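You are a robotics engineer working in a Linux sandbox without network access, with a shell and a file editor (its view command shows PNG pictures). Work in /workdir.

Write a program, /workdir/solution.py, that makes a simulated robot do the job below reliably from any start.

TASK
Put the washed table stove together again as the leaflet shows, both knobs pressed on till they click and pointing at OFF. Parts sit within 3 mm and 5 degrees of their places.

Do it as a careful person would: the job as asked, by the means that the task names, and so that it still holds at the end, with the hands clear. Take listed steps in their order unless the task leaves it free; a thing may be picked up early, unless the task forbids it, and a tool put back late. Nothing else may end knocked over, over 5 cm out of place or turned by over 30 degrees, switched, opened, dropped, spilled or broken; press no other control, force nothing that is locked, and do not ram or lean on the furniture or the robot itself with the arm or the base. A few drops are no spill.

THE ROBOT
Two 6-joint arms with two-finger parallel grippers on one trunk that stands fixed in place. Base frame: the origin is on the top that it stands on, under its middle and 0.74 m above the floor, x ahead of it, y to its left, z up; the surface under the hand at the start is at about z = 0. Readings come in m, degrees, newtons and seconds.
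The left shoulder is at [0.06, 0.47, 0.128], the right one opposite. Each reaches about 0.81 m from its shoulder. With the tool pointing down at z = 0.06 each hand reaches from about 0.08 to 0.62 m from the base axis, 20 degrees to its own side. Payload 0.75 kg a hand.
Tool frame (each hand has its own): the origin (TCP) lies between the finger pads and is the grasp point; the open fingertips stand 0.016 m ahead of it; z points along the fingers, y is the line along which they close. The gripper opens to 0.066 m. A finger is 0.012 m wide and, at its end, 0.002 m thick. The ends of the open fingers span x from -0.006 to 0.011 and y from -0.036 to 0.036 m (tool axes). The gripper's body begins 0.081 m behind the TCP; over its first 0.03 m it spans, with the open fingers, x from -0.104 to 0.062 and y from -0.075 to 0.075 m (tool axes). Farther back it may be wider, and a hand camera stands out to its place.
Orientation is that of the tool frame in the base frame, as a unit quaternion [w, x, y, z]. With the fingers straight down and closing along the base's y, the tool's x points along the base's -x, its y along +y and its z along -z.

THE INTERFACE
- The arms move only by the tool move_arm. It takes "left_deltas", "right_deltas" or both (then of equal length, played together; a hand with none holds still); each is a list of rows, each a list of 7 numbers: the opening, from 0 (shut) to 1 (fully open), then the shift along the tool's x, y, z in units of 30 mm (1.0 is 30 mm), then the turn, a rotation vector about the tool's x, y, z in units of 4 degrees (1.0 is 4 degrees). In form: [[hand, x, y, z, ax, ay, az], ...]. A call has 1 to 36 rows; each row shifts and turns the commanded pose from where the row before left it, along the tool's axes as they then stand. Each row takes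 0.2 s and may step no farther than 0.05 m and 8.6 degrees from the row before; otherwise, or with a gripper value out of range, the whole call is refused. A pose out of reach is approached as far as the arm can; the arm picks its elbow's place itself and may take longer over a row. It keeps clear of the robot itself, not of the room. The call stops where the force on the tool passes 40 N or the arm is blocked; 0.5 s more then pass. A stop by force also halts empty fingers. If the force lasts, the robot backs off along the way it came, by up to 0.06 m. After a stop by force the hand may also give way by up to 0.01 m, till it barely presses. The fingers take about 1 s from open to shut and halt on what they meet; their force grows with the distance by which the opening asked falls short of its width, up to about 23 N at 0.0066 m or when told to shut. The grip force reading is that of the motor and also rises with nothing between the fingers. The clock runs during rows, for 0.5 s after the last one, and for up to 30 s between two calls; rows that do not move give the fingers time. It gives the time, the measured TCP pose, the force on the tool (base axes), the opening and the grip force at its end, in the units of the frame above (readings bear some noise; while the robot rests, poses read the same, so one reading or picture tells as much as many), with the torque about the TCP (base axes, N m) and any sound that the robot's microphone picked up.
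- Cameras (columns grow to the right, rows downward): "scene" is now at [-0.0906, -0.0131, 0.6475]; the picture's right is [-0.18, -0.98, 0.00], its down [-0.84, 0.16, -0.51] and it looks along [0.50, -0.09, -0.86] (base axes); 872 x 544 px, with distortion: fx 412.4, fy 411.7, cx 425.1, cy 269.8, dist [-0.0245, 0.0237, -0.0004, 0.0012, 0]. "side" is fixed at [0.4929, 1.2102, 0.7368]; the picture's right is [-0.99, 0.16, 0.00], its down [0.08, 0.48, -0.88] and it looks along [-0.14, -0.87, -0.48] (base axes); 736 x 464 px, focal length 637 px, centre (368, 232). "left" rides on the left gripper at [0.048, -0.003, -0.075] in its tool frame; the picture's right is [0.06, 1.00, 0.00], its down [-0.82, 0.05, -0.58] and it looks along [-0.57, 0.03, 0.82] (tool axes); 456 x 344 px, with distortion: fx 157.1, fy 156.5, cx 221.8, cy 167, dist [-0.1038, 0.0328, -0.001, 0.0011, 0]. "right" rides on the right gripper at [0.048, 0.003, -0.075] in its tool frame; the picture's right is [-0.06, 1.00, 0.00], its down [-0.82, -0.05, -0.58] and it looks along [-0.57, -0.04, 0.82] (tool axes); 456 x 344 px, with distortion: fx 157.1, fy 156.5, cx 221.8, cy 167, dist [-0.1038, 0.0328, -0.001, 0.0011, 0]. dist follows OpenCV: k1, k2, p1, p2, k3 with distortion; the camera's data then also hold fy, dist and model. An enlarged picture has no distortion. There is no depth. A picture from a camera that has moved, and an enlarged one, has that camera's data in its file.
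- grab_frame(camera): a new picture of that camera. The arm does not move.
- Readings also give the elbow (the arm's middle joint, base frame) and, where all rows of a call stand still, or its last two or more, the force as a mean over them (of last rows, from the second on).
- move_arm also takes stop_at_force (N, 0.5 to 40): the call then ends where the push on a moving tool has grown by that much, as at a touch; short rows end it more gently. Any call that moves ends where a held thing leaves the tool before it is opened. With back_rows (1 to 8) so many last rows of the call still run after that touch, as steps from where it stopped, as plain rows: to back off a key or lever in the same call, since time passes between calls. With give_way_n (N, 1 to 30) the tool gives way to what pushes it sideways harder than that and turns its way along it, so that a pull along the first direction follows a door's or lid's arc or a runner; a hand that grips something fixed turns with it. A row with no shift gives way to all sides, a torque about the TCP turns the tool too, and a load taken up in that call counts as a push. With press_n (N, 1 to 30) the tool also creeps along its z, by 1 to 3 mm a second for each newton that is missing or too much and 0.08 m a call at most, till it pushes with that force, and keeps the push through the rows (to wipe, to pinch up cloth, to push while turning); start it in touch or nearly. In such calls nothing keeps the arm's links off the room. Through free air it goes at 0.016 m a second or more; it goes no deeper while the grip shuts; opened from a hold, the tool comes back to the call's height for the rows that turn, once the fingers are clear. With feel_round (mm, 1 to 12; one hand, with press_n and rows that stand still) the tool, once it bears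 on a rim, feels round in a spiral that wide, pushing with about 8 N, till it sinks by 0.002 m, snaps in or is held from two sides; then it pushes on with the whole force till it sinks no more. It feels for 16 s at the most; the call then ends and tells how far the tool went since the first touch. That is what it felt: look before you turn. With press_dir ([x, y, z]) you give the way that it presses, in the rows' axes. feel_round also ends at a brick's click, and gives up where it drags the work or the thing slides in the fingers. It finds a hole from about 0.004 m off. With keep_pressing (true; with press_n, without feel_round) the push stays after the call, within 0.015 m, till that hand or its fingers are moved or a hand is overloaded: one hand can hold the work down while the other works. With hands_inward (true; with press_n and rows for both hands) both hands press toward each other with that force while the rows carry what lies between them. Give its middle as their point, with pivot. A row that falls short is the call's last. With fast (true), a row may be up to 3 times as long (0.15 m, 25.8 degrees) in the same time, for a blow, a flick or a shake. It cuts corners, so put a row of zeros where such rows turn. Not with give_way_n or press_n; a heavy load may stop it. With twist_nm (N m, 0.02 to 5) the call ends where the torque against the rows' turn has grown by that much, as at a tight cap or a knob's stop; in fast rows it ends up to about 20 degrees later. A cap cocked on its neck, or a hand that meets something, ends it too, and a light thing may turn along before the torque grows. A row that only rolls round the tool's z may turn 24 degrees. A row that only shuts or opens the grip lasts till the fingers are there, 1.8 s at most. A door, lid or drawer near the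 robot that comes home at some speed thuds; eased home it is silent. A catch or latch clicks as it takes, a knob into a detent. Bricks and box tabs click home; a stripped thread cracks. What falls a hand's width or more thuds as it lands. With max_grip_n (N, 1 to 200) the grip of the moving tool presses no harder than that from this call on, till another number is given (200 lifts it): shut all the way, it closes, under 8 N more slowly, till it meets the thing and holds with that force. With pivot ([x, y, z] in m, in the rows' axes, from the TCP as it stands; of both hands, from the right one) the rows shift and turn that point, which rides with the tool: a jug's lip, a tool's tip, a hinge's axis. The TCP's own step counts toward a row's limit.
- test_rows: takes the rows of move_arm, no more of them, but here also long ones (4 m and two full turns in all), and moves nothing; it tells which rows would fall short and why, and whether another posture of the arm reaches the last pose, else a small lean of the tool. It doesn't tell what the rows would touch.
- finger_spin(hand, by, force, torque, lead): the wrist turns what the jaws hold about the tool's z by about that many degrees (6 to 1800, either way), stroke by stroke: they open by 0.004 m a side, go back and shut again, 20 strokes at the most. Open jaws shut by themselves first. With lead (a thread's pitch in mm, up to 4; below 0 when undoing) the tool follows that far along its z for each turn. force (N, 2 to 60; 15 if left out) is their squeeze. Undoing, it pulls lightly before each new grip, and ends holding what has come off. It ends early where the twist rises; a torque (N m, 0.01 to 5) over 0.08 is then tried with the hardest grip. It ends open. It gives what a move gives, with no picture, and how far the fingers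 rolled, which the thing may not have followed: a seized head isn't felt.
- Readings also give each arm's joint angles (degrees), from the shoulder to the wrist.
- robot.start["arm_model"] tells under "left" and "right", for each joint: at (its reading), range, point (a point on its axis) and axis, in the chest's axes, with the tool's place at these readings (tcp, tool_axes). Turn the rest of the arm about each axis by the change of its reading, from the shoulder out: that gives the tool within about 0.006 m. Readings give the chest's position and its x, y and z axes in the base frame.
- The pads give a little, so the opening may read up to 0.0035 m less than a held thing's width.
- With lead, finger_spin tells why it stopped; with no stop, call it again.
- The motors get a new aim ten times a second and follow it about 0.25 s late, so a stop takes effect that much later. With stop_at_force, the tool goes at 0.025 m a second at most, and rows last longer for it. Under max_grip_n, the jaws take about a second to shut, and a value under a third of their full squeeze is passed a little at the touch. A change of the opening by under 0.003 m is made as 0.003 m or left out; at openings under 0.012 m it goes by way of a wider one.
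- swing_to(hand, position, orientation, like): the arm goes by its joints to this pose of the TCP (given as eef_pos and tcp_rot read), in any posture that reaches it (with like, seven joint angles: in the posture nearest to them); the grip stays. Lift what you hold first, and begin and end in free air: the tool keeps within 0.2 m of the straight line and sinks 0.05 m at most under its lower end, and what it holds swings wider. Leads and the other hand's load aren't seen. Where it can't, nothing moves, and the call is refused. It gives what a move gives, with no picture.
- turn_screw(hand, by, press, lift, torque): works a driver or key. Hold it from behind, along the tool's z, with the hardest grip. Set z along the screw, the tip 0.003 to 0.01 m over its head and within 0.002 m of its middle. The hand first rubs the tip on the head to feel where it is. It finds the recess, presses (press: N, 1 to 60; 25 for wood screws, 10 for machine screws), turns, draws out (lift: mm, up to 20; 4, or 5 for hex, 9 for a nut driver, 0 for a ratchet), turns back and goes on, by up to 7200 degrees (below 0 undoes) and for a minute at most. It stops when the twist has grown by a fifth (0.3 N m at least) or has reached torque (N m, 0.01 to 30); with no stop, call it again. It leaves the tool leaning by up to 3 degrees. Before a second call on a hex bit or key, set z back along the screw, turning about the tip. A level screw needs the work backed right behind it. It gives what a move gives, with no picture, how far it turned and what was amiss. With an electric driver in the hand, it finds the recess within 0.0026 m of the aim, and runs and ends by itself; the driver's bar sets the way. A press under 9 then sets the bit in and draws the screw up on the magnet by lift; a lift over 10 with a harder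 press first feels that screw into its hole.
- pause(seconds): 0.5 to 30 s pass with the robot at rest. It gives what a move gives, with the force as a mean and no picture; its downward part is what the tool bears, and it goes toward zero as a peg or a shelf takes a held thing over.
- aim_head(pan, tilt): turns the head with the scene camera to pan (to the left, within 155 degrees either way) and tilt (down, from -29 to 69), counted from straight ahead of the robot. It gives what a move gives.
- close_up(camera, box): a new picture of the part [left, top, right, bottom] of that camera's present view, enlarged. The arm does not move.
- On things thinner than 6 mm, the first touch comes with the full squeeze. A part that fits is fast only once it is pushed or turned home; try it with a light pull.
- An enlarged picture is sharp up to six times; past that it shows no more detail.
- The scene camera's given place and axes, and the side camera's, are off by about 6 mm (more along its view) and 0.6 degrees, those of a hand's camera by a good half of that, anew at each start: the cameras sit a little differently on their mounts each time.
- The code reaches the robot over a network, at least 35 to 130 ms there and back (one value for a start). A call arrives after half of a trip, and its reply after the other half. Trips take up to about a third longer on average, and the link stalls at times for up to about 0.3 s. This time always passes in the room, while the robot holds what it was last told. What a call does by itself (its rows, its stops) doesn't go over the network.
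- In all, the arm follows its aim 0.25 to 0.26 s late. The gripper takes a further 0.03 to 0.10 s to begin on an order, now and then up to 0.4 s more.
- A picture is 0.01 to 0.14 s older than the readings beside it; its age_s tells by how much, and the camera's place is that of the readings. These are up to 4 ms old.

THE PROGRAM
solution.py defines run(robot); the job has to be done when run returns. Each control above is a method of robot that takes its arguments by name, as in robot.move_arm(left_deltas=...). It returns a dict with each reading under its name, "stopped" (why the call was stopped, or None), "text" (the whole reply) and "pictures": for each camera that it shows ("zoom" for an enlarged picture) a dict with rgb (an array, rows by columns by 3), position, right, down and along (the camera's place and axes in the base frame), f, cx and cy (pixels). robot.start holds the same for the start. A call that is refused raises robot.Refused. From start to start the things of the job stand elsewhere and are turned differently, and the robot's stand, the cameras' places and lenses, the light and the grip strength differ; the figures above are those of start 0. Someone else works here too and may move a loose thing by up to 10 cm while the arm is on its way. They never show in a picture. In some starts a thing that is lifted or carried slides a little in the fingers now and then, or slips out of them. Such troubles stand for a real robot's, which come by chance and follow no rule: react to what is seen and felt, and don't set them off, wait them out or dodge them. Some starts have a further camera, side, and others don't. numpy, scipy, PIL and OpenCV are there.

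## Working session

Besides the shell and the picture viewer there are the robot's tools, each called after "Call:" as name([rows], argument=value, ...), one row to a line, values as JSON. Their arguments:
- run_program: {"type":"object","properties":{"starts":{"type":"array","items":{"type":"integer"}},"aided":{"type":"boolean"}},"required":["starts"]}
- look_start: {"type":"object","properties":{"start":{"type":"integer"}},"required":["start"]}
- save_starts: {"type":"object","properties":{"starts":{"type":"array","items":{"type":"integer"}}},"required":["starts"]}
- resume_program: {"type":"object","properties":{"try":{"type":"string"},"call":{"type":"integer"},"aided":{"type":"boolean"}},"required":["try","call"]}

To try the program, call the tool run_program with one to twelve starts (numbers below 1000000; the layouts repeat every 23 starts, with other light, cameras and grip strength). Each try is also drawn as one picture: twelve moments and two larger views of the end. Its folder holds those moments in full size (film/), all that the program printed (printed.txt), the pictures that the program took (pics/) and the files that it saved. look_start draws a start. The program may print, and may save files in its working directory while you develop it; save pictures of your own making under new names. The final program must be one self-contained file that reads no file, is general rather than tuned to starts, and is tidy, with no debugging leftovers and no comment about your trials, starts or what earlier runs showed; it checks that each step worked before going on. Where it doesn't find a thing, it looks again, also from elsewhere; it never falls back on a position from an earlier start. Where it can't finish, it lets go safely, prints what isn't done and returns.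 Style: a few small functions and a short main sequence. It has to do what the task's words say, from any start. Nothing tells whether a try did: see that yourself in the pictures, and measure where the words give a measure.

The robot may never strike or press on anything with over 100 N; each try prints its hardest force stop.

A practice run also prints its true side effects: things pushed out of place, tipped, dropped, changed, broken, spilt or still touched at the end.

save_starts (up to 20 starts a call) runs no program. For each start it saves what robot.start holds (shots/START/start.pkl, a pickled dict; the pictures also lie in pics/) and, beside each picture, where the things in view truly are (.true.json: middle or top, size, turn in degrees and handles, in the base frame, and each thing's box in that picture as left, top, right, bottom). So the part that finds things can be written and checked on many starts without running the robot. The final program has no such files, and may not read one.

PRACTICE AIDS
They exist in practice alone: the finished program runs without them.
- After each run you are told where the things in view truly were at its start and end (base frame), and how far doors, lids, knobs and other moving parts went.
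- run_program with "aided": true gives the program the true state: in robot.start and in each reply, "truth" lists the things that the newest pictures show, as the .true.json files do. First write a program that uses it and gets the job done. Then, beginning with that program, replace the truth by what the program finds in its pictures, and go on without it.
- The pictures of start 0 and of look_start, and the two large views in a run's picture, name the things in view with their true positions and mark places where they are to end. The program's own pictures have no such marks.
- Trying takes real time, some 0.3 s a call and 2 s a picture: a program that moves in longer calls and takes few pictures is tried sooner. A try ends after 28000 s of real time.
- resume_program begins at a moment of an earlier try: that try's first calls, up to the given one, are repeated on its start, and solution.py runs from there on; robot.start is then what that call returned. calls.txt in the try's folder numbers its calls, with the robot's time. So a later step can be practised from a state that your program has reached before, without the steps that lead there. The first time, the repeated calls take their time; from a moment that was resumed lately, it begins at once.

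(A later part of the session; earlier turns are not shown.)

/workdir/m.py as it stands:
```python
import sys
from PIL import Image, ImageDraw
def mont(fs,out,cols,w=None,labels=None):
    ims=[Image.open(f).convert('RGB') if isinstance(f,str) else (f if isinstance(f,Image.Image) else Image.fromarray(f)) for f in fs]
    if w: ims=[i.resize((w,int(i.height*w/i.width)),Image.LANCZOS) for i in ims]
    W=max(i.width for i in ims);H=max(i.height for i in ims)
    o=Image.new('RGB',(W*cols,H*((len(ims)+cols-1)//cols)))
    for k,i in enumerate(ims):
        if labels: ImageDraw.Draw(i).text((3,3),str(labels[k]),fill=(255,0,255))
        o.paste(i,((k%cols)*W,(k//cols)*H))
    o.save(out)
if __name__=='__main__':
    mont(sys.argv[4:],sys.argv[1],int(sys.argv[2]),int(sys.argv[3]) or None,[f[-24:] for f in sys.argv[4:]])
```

Call:
run_program(starts=[0], aided=true)

```text
start 0: the program ran to its end; ended at 52 s after 64 calls; force stops 0; side effects: none; picture: runs/003_start0/film.png
truly, at the start (base frame, m): table stove middle [0.265, -0.057, 0.04], turned -178.0 degrees; drip dish middle [0.188, 0.198, 0.007], turned 62.0 degrees; large burner crown middle [0.131, 0.33, 0.011], turned 66.0 degrees; large flame cap middle [0.36, 0.395, 0.005], turned 48.0 degrees; pan stand middle [0.384, 0.191, 0.025], turned 179.0 degrees; knob bezel middle [0.61, 0.339, 0.004], turned 116.0 degrees; drip dish middle [0.163, -0.324, 0.007], turned 29.0 degrees; small burner crown middle [0.168, -0.562, 0.011], turned -59.0 degrees; small flame cap middle [0.557, -0.406, 0.005], turned 155.0 degrees; pan stand middle [0.405, -0.405, 0.025], turned -116.0 degrees; knob bezel middle [0.422, -0.555, 0.004], turned 28.0 degrees; stove knob middle [0.563, 0.209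, 0.014], turned 26.0 degrees; stove knob middle [0.493, -0.623, 0.014], turned 168.0 degrees; thumb nut middle [0.299, 0.465, 0.009], turned -90.0 degrees; thumb nut middle [0.239, 0.465, 0.009], turned -90.0 degrees; lamp lens middle [0.469, 0.505, 0.038], turned -90.0 degrees
truly, at the end (base frame, m): table stove middle [0.265, -0.057, 0.04], turned -178.0 degrees; drip dish middle [0.188, 0.198, 0.007], turned 62.0 degrees; large burner crown middle [0.131, 0.33, 0.011], turned 66.0 degrees; large flame cap middle [0.36, 0.395, 0.005], turned 48.0 degrees; pan stand middle [0.384, 0.191, 0.025], turned 179.0 degrees; knob bezel middle [0.61, 0.339, 0.004], turned 116.0 degrees; drip dish middle [0.163, -0.324, 0.007], turned 29.0 degrees; small burner crown middle [0.168, -0.562, 0.011], turned -59.0 degrees; small flame cap middle [0.557, -0.406, 0.005], turned 155.0 degrees; pan stand middle [0.405, -0.405, 0.025], turned -116.0 degrees; knob bezel middle [0.422, -0.555, 0.004], turned 28.0 degrees; stove knob middle [0.563, 0.209, 0.014], turned 26.0 degrees; stove knob middle [0.493, -0.623, 0.014], turned 168.0 degrees; thumb nut middle [0.239, 0.465, 0.009], turned -90.0 degrees; thumb nut middle [0.299, 0.465, 0.009], turned -90.0 degrees; fan guard middle [0.304, 0.61, 0.011], turned -90.0 degrees
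degrees; no clear posture reaches the last pose from here)', 'left hand would fall short': 'row 1 (row 1: the arm is stretched; short by 0.139 m and 0.0 degrees; no clear posture reaches the last pose from here)', 'truth': [{'name': 'table stove', 'centre': [0.265, -0.057, 0.04], 'size': [0.38, 0.278, 0.08], 'yaw': -178.0, 'tilt': 0, 'foot_top_z': [0.0, 0.08]}, {'name': 'drip dish', 'centre': [0.188, 0.198, 0.007], 'size': [0.112, 0.112, 0.014], 'yaw': 62.0, 'tilt': 0, 'foot_top_z': [0.0, 0.014]}, {'name': 'large burner crown', 'centre': [0.131, 0.33, 0.011], 'size': [0.056, 0.056, 0.022], 'yaw': 66.0, 'tilt': 0, 'foot_top_z': [0.0, 0.022]}, {'name': 'large flame cap', 'centre': [0.36, 0.395, 0.005], 'size': [0.06, 0.06, 0.01], 'yaw': 48.0, 'tilt': 0, 'foot_top_z': [0.0, 0.01]}, {'name': 'pan stand', 'centre': [0.384, 0.191, 0.025], 'size': [0.14, 0.14, 0.049], 'yaw': 179.0, 'tilt': 0, 'foot_top_z': [0.0, 0.049]}, {'name': 'knob bezel', 'centre': [0.61, 0.339, 0.004], 'size': [0.046, 0.046, 0.009], 'yaw': 116.0, 'tilt': 0, 'foot_top_z': [0.0, 0.009]}, {'name': 'drip dish', 'centre': [0.163, -0.324, 0.007], 'size': [0.112, 0.112, 0.014], 'yaw': 29.0, 'tilt': 0, 'foot_top_z': [0.0, 0.014]}, {'name': 'small burner crown', 'centre': [0.168, -0.562, 0.011], 'size': [0.042, 0.042, 0.022], 'yaw': -59.0, 'tilt': 0, 'foot_top_z': [0.0, 0.022]}, {'name': 'small flame cap', 'centre': [0.557, -0.406, 0.005], 'size': [0.046, 0.046, 0.01], 'yaw': 155.0, 'tilt': 0, 'foot_top_z': [0.0, 0.01]}, {'name': 'pan stand', 'centre': [0.405, -0.405, 0.025], 'size': [0.14, 0.14, 0.049], 'yaw': -116.0, 'tilt': 0, 'foot_top_z': [0.0, 0.049]}, {'name': 'knob bezel', 'centre': [0.422, -0.555, 0.004], 'size': [0.046, 0.046, 0.009], 'yaw': 28.0, 'tilt': 0, 'foot_top_z': [0.0, 0.009]}, {'name': 'stove knob',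 'centre': [0.563, 0.209, 0.014], 'size': [0.036, 0.035, 0.028], 'yaw': 26.0, 'tilt': 0, 'foot_top_z': [0.0, 0.028]}, {'name': 'stove knob', 'centre': [0.493, -0.623, 0.014], 'size': [0.036, 0.035, 0.028], 'yaw': 168.0, 'tilt': 0, 'foot_top_z': [0.0, 0.028]}, {'name': 'thumb nut', 'centre': [0.239, 0.465, 0.009], 'size': [0.025, 0.025, 0.017], 'yaw': -90.0, 'tilt': 0, 'foot_top_z': [0.0, 0.017]}, {'name': 'thumb nut', 'centre': [0.299, 0.465, 0.009], 'size': [0.025, 0.025, 0.017], 'yaw': -90.0, 'tilt': 0, 'foot_top_z': [0.0, 0.017]}, {'name': 'fan guard', 'centre': [0.304, 0.61, 0.011], 'size': [0.2, 0.164, 0.022], 'yaw': -90.0, 'tilt': 0, 'foot_top_z': [0.0, 0.022]}], 'pictures': {}}
```

```bash
cd /workdir; cut -c1-260 runs/003_start0/printed.txt | grep -v "_joint\|elbow\|chest\|torque"; ls runs/003_start0/pics | grep png | tr '\n' ' '; head -30 runs/003_start0/calls.txt | cut -c1-150; cd runs/003_start0/pics; python3 /workdir/m.py /workdir/v/a.png 3 640 00[1-9]_zoom.png 01[0-2]_zoom.png
```

```text
drip dish 1.704219102859497
large burner crown 1.502957820892334
large flame cap 1.3208866119384766
pan stand 1.6752800941467285
knob bezel 1.2177324295043945
drip dish 1.3448126316070557
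small burner crown 1.4226255416870117
small flame cap 1.568338394165039
pan stand 1.6710195541381836
knob bezel 1.512610673904419
stove knob 1.492840051651001
stove knob 1.5394988059997559
left [0.3  0.3  0.25] 0 err [-0.6  1.4  1.1] [ 0.34 -0.11 -0.11] None [-0.8, 1.6, 3.1] 3.7 [] 2.57
time: 3.7
left_eef_pos: [0.2994, 0.3014, 0.2511]
left_tcp_rot: [0.001, 0.001, 1.0, 0.003]
left_ft_force: [-0.8, 1.6, 3.1]
left_grip_width: 0.066
left_gripper_force: 0.1
right_eef_pos: [0.2983, -0.3618, 0.3389]
right_tcp_rot: [-0.005, -0.001, 1.0, -0.002]
right_ft_force: [-2.9, -1.4, -3.8]
right_grip_width: 0.066
right_gripper_force: 0.1
left joints allow a turn about the tool's z of: [210.0, -140.0]
head pan, tilt: [-10.6, 59.2]
left [0.25 0.1  0.2 ] 0 err [-1.   3.3 -3.4] [ 0.92 -0.11 -0.23] None [-4.8, 8.7, -3.9] 5.9 [] 2.53
left [ 0.25 -0.05  0.2 ] -45 err [ 1.  14.8 -6.4] [ 1.19 -0.12  4.04] None [-2.0, 8.1, -1.4] 7.9 [] 2.64
left [ 0.25 -0.05  0.2 ] -90 err [  2.   13.5 -13.2] [ 1.62 -0.16  3.65] None [3.6, -8.9, 2.2] 9.8 [] 2.42
left [0.17 0.02 0.13] -90 err [ -0.7   9.8 -13.7] [ 1.95 -0.32  3.49] None [3.3, -14.7, 0.8] 11.7 [] 2.11
left [0.17 0.02 0.13] -30 err [ -1.5  10.8 -14.3] [ 1.8  -0.36  3.76] None [5.4, -14.7, 0.9] 14.0 [] 2.34
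left [ 0.17 -0.09  0.14] -30 err [ 4.  10.3 -9.3] [ 0.91 -0.6   3.65] None [-3.2, 17.7, -4.3] 15.5 [] 1.39
left [ 0.35 -0.09  0.14] -30 err [-141.6   12.1   -8.1] [ 0.77 -0.68  3.98] None [-2.8, 11.6, -2.3] 16.7 [] 1.06
left [0.35 0.19 0.11] 0 err [-162.1   12.2   -6. ] [ 1.26 -0.23  3.44] None [4.1, -9.0, 0.0] 19.7 [] 2.37
left [0.35 0.19 0.11] 45 err [-161.7   13.3   -5.5] [ 1.11 -0.28  3.67] None [2.9, -6.0, -0.7] 21.7 [] 1.39
left [0.19 0.2  0.09] -30 err [-160.9    0.5   -1.8] [ 0.26 -0.78  4.12] None [-0.6, -1.3, 4.1] 24.4 [] 3.81
left [0.19 0.2  0.2 ] -30 err [-161.2    4.1  -10.7] [ 1.51 -1.    3.76] None [-1.4, -1.1, -5.4] 25.9 [] 1.4
left [0.56 0.21 0.12] 0 err [-166.5   29.2   -3.3] [0.57 0.11 3.67] None [-8.0, 5.6, -2.9] 29.3 [] 3.16
left [0.56 0.21 0.07] 0 err [-161.8   26.1    0.9] [ 0.34 -0.34  3.44] None [1.3, 0.0, 4.3] 30.4 [] 1.4
left [0.6  0.34 0.06] 0 err [-172.7   28.9   -8.3] [0.57 1.03 3.78] None [12.1, -3.5, -2.5] 32.2 [] 1.7
left [0.36 0.39 0.06] 0 err [-169.9   10.4   -0.2] [ 0.11 -0.46  3.55] None [7.1, -1.9, -0.9] 34.7 [] 2.02
2.11 times; it has an f, cx and cy of its own
time: 34.7
left_eef_pos: [0.1901, 0.4004, 0.0598]
left_tcp_rot: [0.004, -0.031, 0.999, 0.001]
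left_ft_force: [7.1, -1.9, -0.9]
left_grip_width: 0.066
left_gripper_force: 0.1
right_eef_pos: [0.2982, -0.3618, 0.3387]
right_tcp_rot: [-0.005, 0.0, 1.0, -0.002]
right_ft_force: [-1.5, -1.2, -1.8]
right_grip_width: 0.066
right_gripper_force: 0.1
left joints allow a turn about the tool's z of: [50.0, 0.0]
head pan, tilt: [-10.6, 59.2]
[0.1893, 0.4009, 0.0595]
[0.1892, 0.4009, 0.0594]
[0.189, 0.401, 0.0593]
[0.1889, 0.4011, 0.0592]
[0.1888, 0.4011, 0.0592]
[0.1886, 0.4009, 0.059]
[0.1885, 0.4009, 0.059]
[0.1884, 0.401, 0.0589]
[0.1883, 0.401, 0.0589]
[0.1882, 0.401, 0.0588]
[0.1881, 0.4011, 0.0588]
[0.1881, 0.4011, 0.0587]
[0.1879, 0.4012, 0.0589]
[0.1876, 0.4014, 0.0589]
[0.1869, 0.4017, 0.0595]
[0.1867, 0.4018, 0.0596]
[0.1862, 0.4024, 0.0603]
[0.1858, 0.4026, 0.0606]
[0.1851, 0.403, 0.0617]
[0.1855, 0.4027, 0.0631]
{'stopped': None, 'text': 'left hand would fall short: row 1 (row 1: the arm is stretched; short by 0.139 m and 0.0 degrees; no clear posture reaches the last pose from here)', 'left hand would fall short': 'row 1 (row 1: the arm is stretched; short by 0.139 m
000_left.png 000_right.png 000_scene.png 000_side.png 001_zoom.png 002_zoom.png 003_zoom.png 004_zoom.png 005_zoom.png 006_zoom.png 007_zoom.png 008_zoom.png 009_zoom.png 010_zoom.png 011_zoom.png 012_zoom.png 016_zoom.png 018_zoom.png 020_zoom.png 023_zoom.png 025_zoom.png 027_zoom.png 030_zoom.png 032_zoom.png 034_zoom.png 037_zoom.png 039_zoom.png 042_zoom.png 044_zoom.png 046_zoom.png 049_zoom.png 1 0.1 s close_up
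2 0.2 s close_up
3 0.4 s close_up
4 0.5 s close_up
5 0.7 s close_up
6 0.8 s close_up
7 0.9 s close_up
8 1.0 s close_up
9 1.2 s close_up
10 1.3 s close_up
11 1.4 s close_up
12 1.6 s close_up
13 3.7 s move_arm
14 5.9 s move_arm
15 6.0 s close_up
16 7.9 s move_arm
17 8.0 s close_up
18 9.8 s move_arm
19 9.9 s close_up
20 11.7 s move_arm
21 11.8 s close_up
22 14.0 s move_arm
23 14.1 s close_up
24 15.5 s move_arm
25 15.7 s close_up
26 16.7 s move_arm
27 16.9 s close_up
28 19.7 s move_arm
29 19.9 s close_up
30 21.7 s move_arm
```

View /workdir/v/a.png

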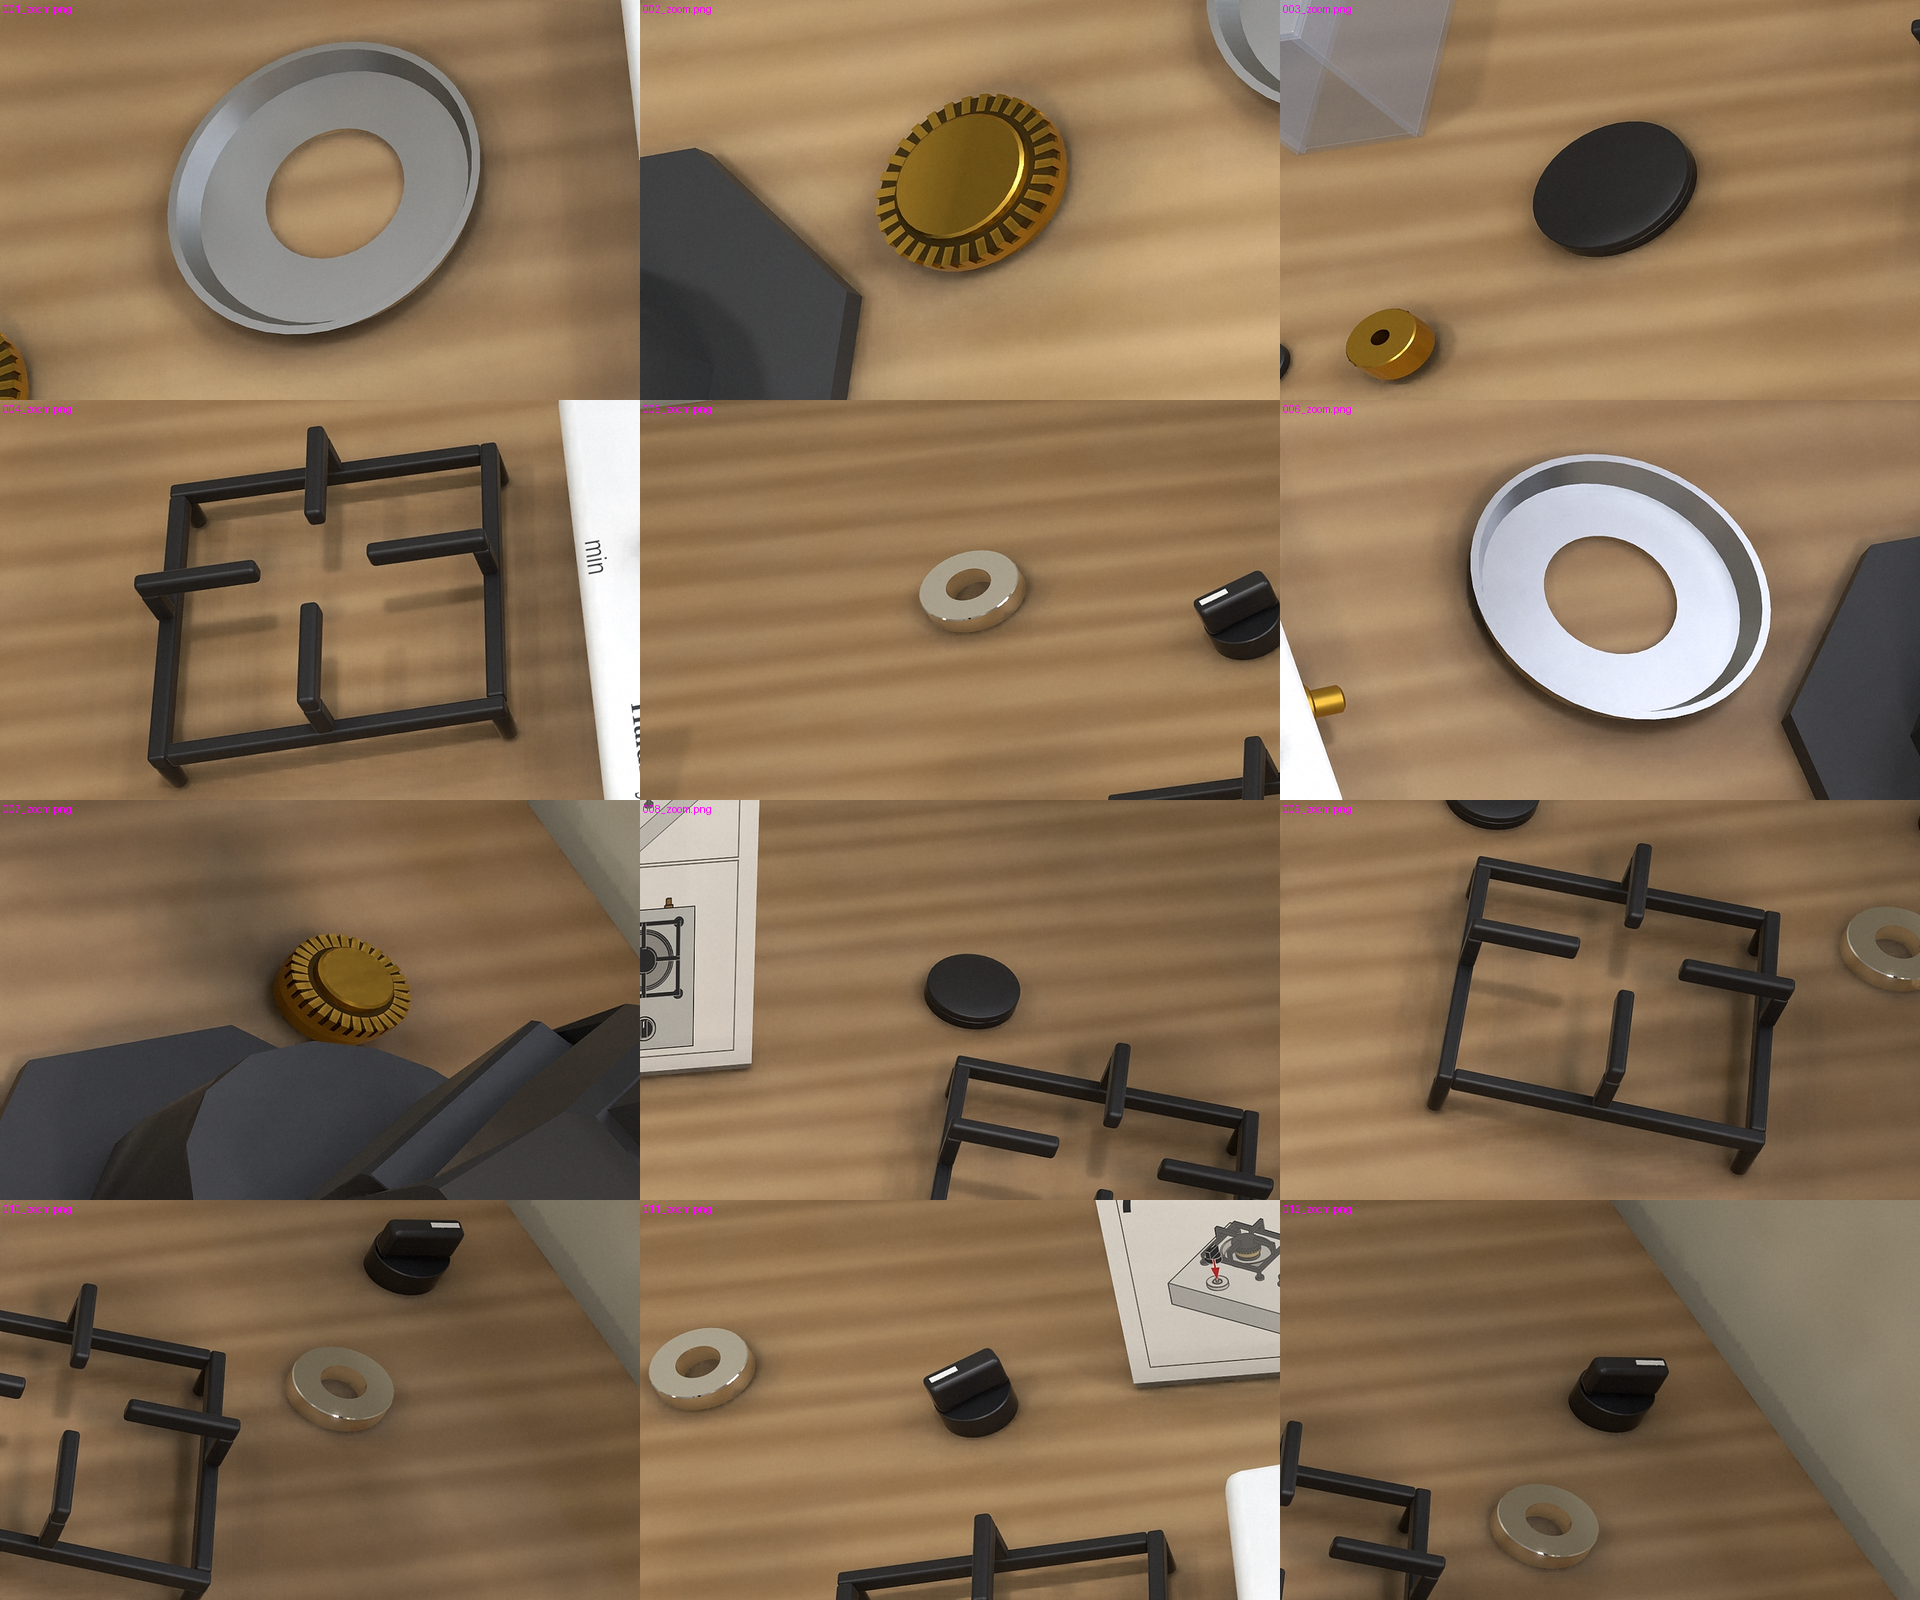

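```bash
cd /workdir/runs/003_start0/pics; python3 /workdir/m.py /workdir/v/a.png 4 456 016_zoom.png 018_zoom.png 020_zoom.png 023_zoom.png 025_zoom.png 027_zoom.png 030_zoom.png 032_zoom.png; cat 023_zoom.json; python3 -c "
from PIL import Image;print(Image.open('023_zoom.png').size)"; ls ../film
```

```text
{"position": [0.1615, 0.0755, 0.192], "right": [0.9926, 0.121, 0.007], "down": [0.0974, -0.8309, 0.5478], "along": [0.0721, -0.5432, -0.8366], "f": 330.8, "cx": 228.4, "cy": 293.1, "age_s": 0.024}(456, 347)
00_0s.png
01_6s.png
02_12s.png
03_17s.png
04_22s.png
05_29s.png
06_29s.png
07_35s.png
08_40s.png
09_46s.png
10_51s.png
11_52s.png
```

View /workdir/v/a.png

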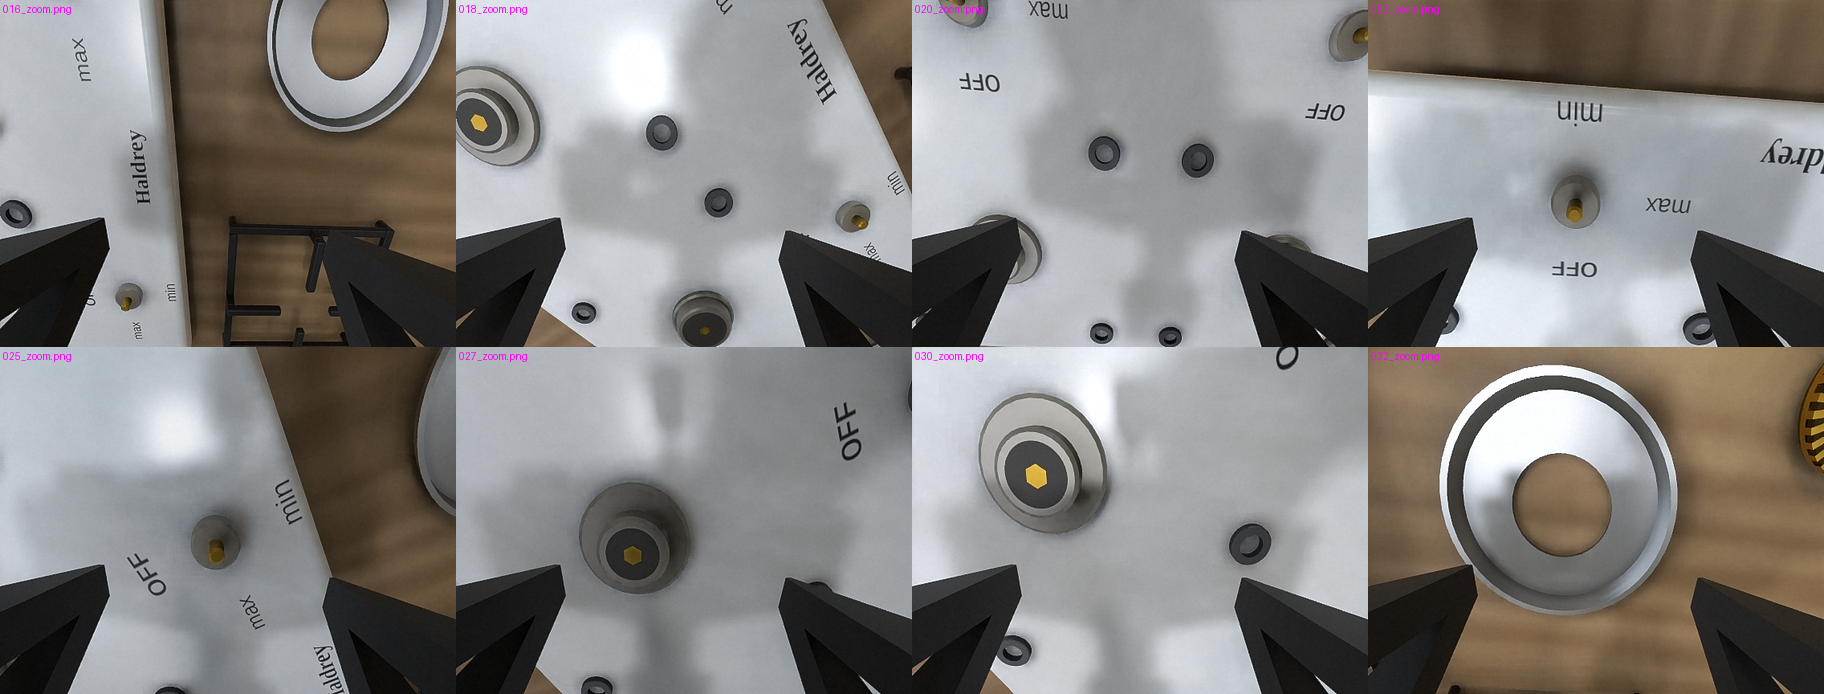

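View /workdir/runs/003_start0/film.png

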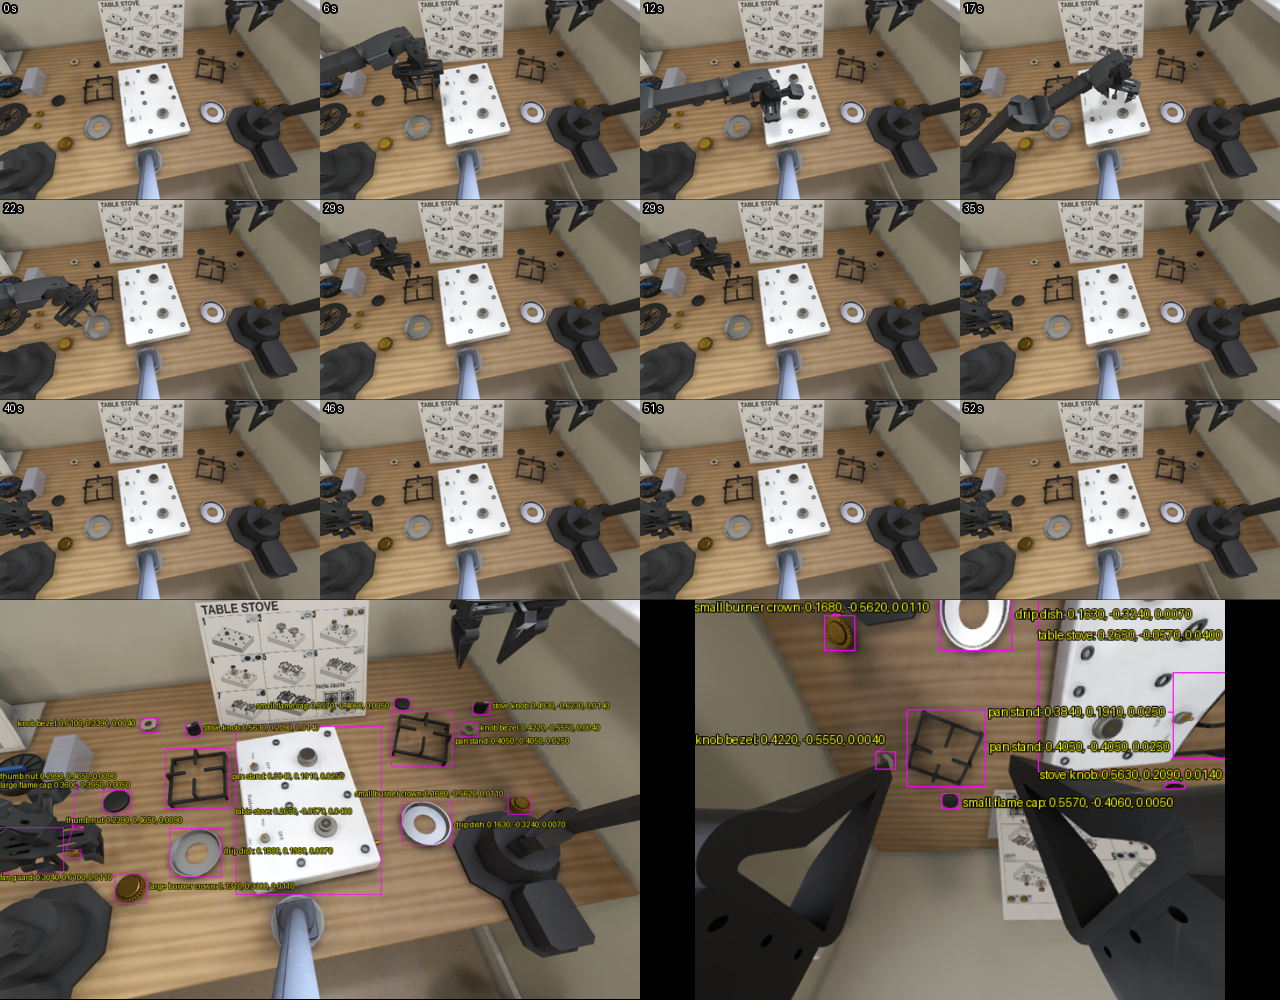

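```bash
cd /workdir; cat > kin.py <<'E'
import numpy as np, pickle, time
from scipy.spatial.transform import Rotation as Rot
def quat(q): return Rot.from_quat([q[1],q[2],q[3],q[0]]).as_matrix()
def toq(R):
    q=Rot.from_matrix(R).as_quat(); return [float(q[3]),*map(float,q[:3])]
def rz(a): return Rot.from_euler('z',a,degrees=True).as_matrix()
def ry(a): return Rot.from_euler('y',a,degrees=True).as_matrix()
def rx(a): return Rot.from_euler('x',a,degrees=True).as_matrix()
def down(yaw,lean=0): return rz(yaw)@ry(180-lean)
SH={'left':np.array([.06,.47,.128]),'right':np.array([.06,-.47,.128])}
SG={'left':np.array([-1,1,1,-1,1,-1.]),'right':np.ones(6)}
L3=.1997
def fk(h,q):
    q=np.array(q)*SG[h]
    A=rz(q[0])@ry(q[1]);B=A@ry(q[2]);R=B@rz(q[3])@ry(q[4])@rz(q[5])
    return SH[h]+A@[.06,0,.3]+B@[0,0,.3]+R@[0,0,L3],R
def ik(h,p,R):
    w=p-R[:,2]*L3-SH[h]
    q1=np.degrees(np.arctan2(w[1],w[0]));r=np.hypot(w[0],w[1]);d=np.hypot(r,w[2]);a=np.hypot(.06,.3)
    if d>a+.3: return None
    e=np.degrees(np.arccos((d*d-a*a-.09)/(2*a*.3)));off=np.degrees(np.arctan2(.06,.3))
    q2=np.degrees(np.arctan2(r,w[2])-np.arccos((d*d+a*a-.09)/(2*a*d)))-off;q3=e+off
    M=(rz(q1)@ry(q2+q3)).T@R
    q4,q5,q6=Rot.from_matrix(M).as_euler('ZYZ',degrees=True)
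    return np.array([q1,q2,q3,q4,q5,q6])*SG[h]
def joints(r,h): return np.array(r[h+'_joint angles'])[[0,1,3,4,5,6]]
def pose(r,h): return np.array(r[h+'_eef_pos']),quat(r[h+'_tcp_rot'])
def rows(p0,R0,p1,R1,g,step=0.03):
    rv=Rot.from_matrix(R0.T@R1).as_rotvec()
    n=int(max(1,np.ceil(np.linalg.norm(p1-p0)/step),np.ceil(np.degrees(np.linalg.norm(rv))/8)))
    out=[];R=R0
    for i in range(n):
        out.append([g,*(R.T@(p1-p0)/n/0.03),*(np.degrees(rv)/n/4)])
        R=R@Rot.from_rotvec(rv/n).as_matrix()
    return [[float(v) for v in r] for r in out]
def proj(c,P):
    d=np.array(P)-c['position']
    return np.stack([d@c['right']/(d@c['along'])*c['f']+c['cx'],d@c['down']/(d@c['along'])*c['f']+c['cy']],-1)
E
cat kin.py - > solution.py <<'E'
def run(robot):
    r=robot.start;log=[];cmd={};rng=np.random.default_rng(1)
    def rec(h,r,tag):
        log.append(dict(h=h,tag=tag,cmd=cmd[h],r={k:v for k,v in r.items() if k not in('text',)}))
        if r['stopped']: print(tag,r['stopped'])
    def swing(h,p,R):
        r=robot.swing_to(hand=h,position=list(map(float,p)),orientation=toq(R));cmd[h]=(np.array(p),R);rec(h,r,'swing');return r
    def go(h,p,R,g=1,tag='go',**k):
        p=np.array(p,float)
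        r=robot.move_arm(**{h+'_deltas':rows(*cmd[h],p,R,g)},**k)
        cmd[h]=(p,R);rec(h,r,tag);return r
    swing('left',[.3,.45,.3],down(0));swing('right',[.3,-.45,.3],down(0))
    for b in([330,150,570,330],[330,170,450,250],[450,170,570,250],[330,240,450,320],[450,240,570,320]):
        rec('left',robot.close_up(camera='scene',box=b),'scene')
    for h,s in(('left',1),('right',-1)):
        for i in range(22):
            for k in range(100):
                p=np.array([rng.uniform(.2,.4),s*rng.uniform(-.02,.18),rng.uniform(.12,.22)])
                rad=np.degrees(np.arctan2(p[1]-s*.47,p[0]-.06))
                R=down(rad+rng.uniform(-100,100))
                if i%3==2: R=rz(rad)@ry(-rng.uniform(0,25))@rz(-rad)@R;p[2]+=.03
                q=ik(h,p,R)
                if q is not None and q[2]>30 and np.linalg.norm(p[:2]+R[:2,0]*.02-[.36,0])<.13: break
            go(h,p,R)
            rec(h,robot.grab_frame(camera=h),'pic')
            if i%4==0:
                for k in range(6):
                    go(h,p+rng.normal(size=3)*.005,R,tag='small')
                rec(h,robot.grab_frame(camera=h),'pic')
                rec(h,robot.pause(seconds=2),'pause')
        go(h,[.3,s*.4,.25],down(0))
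    pickle.dump(log,open('log.pkl','wb'))
E
```

```text
(no output)
```

Call:
run_program(starts=[1,24], aided=true)

```text
start 1: the program ran to its end; ended at 226 s after 193 calls; force stops 0; side effects: none; picture: runs/004_start1/film.png
truly, at the start (base frame, m): table stove middle [0.358, 0.01, 0.04], turned -90.0 degrees; drip dish middle [0.247, 0.325, 0.007], turned -2.0 degrees; large burner crown middle [0.275, 0.473, 0.011], turned -52.0 degrees; large flame cap middle [0.579, 0.278, 0.005], turned 117.0 degrees; pan stand middle [0.434, 0.3, 0.025], turned -90.0 degrees; knob bezel middle [0.403, 0.419, 0.004], turned 49.0 degrees; drip dish middle [0.111, -0.214, 0.007], turned -21.0 degrees; small burner crown middle [0.558, -0.368, 0.011], turned 11.0 degrees; small flame cap middle [0.427, -0.465, 0.005], turned 18.0 degrees; pan stand middle [0.427, -0.272, 0.025], turned -87.0 degrees; knob bezel middle [0.279, -0.355, 0.004], turned 93.0 degrees; stove knob middle [0.685, 0.302, 0.014], turned -6.0 degrees; stove knob middle [0.624, -0.336, 0.014], turned 147.0 degrees; leaflet middle [0.621, -0.02, 0.133], turned -89.0 degrees
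truly, at the end (base frame, m): table stove middle [0.358, 0.01, 0.04], turned -90.0 degrees; drip dish middle [0.247, 0.325, 0.007], turned -2.0 degrees; large burner crown middle [0.275, 0.473, 0.011], turned -52.0 degrees; large flame cap middle [0.579, 0.278, 0.005], turned 117.0 degrees; pan stand middle [0.434, 0.3, 0.025], turned -90.0 degrees; knob bezel middle [0.403, 0.419, 0.004], turned 49.0 degrees; drip dish middle [0.111, -0.214, 0.007], turned -21.0 degrees; small burner crown middle [0.558, -0.368, 0.011], turned 11.0 degrees; small flame cap middle [0.427, -0.465, 0.005], turned 18.0 degrees; pan stand middle [0.427, -0.272, 0.025], turned -87.0 degrees; knob bezel middle [0.279, -0.355, 0.004], turned 93.0 degrees; stove knob middle [0.685, 0.302, 0.014], turned -6.0 degrees; stove knob middle [0.624, -0.336, 0.014], turned 147.0 degrees; thumb nut middle [0.299, 0.565, 0.009], turned -90.0 degrees; thumb nut middle [0.239, 0.565, 0.009], turned -90.0 degrees; lamp lens middle [0.469, 0.605, 0.038], turned -90.0 degrees

start 24: the program ran to its end; ended at 222 s after 193 calls; force stops 0; side effects: none; picture: runs/004_start24/film.png
truly, at the start (base frame, m): table stove middle [0.358, 0.01, 0.04], turned -90.0 degrees; drip dish middle [0.247, 0.325, 0.007], turned -2.0 degrees; large burner crown middle [0.275, 0.473, 0.011], turned -52.0 degrees; large flame cap middle [0.579, 0.278, 0.005], turned 117.0 degrees; pan stand middle [0.434, 0.3, 0.025], turned -90.0 degrees; knob bezel middle [0.403, 0.419, 0.004], turned 49.0 degrees; drip dish middle [0.111, -0.214, 0.007], turned -21.0 degrees; small burner crown middle [0.558, -0.368, 0.011], turned 11.0 degrees; small flame cap middle [0.427, -0.465, 0.005],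 turned 18.0 degrees; pan stand middle [0.427, -0.272, 0.025], turned -87.0 degrees; knob bezel middle [0.279, -0.355, 0.004], turned 93.0 degrees; stove knob middle [0.685, 0.302, 0.014], turned -6.0 degrees; stove knob middle [0.624, -0.336, 0.014], turned 147.0 degrees; leaflet middle [0.621, -0.02, 0.133], turned -89.0 degrees
truly, at the end (base frame, m): table stove middle [0.358, 0.01, 0.04], turned -90.0 degrees; drip dish middle [0.247, 0.325, 0.007], turned -2.0 degrees; large burner crown middle [0.275, 0.473, 0.011], turned -52.0 degrees; large flame cap middle [0.579, 0.278, 0.005], turned 117.0 degrees; pan stand middle [0.434, 0.3, 0.025], turned -90.0 degrees; knob bezel middle [0.403, 0.419, 0.004], turned 49.0 degrees; drip dish middle [0.111, -0.214, 0.007], turned -21.0 degrees; small burner crown middle [0.558, -0.368, 0.011], turned 11.0 degrees; small flame cap middle [0.427, -0.465, 0.005], turned 18.0 degrees; pan stand middle [0.427, -0.272, 0.025], turned -87.0 degrees; knob bezel middle [0.279, -0.355, 0.004], turned 93.0 degrees; stove knob middle [0.685, 0.302, 0.014], turned -6.0 degrees; stove knob middle [0.624, -0.336, 0.014], turned 147.0 degrees; thumb nut middle [0.299, 0.565, 0.009], turned -90.0 degrees; thumb nut middle [0.239, 0.565, 0.009], turned -90.0 degrees; lamp lens middle [0.469, 0.605, 0.038], turned -90.0 degrees
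```

```bash
cd /workdir; cat runs/004_start1/printed.txt; cat > a1.py <<'E'
from kin import *
import sys
np.set_printoptions(precision=2,suppress=True,linewidth=170,floatmode='fixed',sign=' ')
L=pickle.load(open(sys.argv[1]+'/log.pkl','rb'))
prev={}
for e in L[:70]+L[100:125]:
    h=e['h'];r=e['r']
    if e['tag']=='scene':continue
    p,R=pose(r,h);q=ik(h,p,R);qc=ik(h,*e['cmd']);pf,Rf=fk(h,joints(r,h))
    dq=qc-prev.get(h,qc);prev[h]=qc
    print(h[0],'%5s'%e['tag'],'dqc',np.clip(dq,-9.99,9.99),'q-qc',joints(r,h)-qc,'e',(p-e['cmd'][0])*1000,'fk %.1f'%np.linalg.norm((pf-p)*1000))
E
python3 a1.py runs/004_start1
```

```text
l swing dqc [ 0.00  0.00  0.00  0.00  0.00  0.00] q-qc [ 0.34  1.08 -0.19 -0.10  0.40  0.14] e [ 2.10 -1.10 -3.80] fk 0.3
r swing dqc [ 0.00  0.00  0.00  0.00  0.00  0.00] q-qc [ 0.14  0.78 -0.09 -0.10 -0.10  0.14] e [ 2.80  0.30 -2.90] fk 0.2
l    go dqc [ 9.99  9.99 -9.99  0.00 -7.49  9.99] q-qc [ 0.06  0.65  0.45  0.10  0.09 -0.25] e [-1.17  0.72 -8.12] fk 0.4Traceback (most recent call last):
  File "/workdir/a1.py", line 9, in <module>
    p,R=pose(r,h);q=ik(h,p,R);qc=ik(h,*e['cmd']);pf,Rf=fk(h,joints(r,h))
        ~~~~^^^^^
  File "/workdir/kin.py", line 27, in pose
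    def pose(r,h): return np.array(r[h+'_eef_pos']),quat(r[h+'_tcp_rot'])
                                   ~^^^^^^^^^^^^^^
KeyError: 'left_eef_pos'
```

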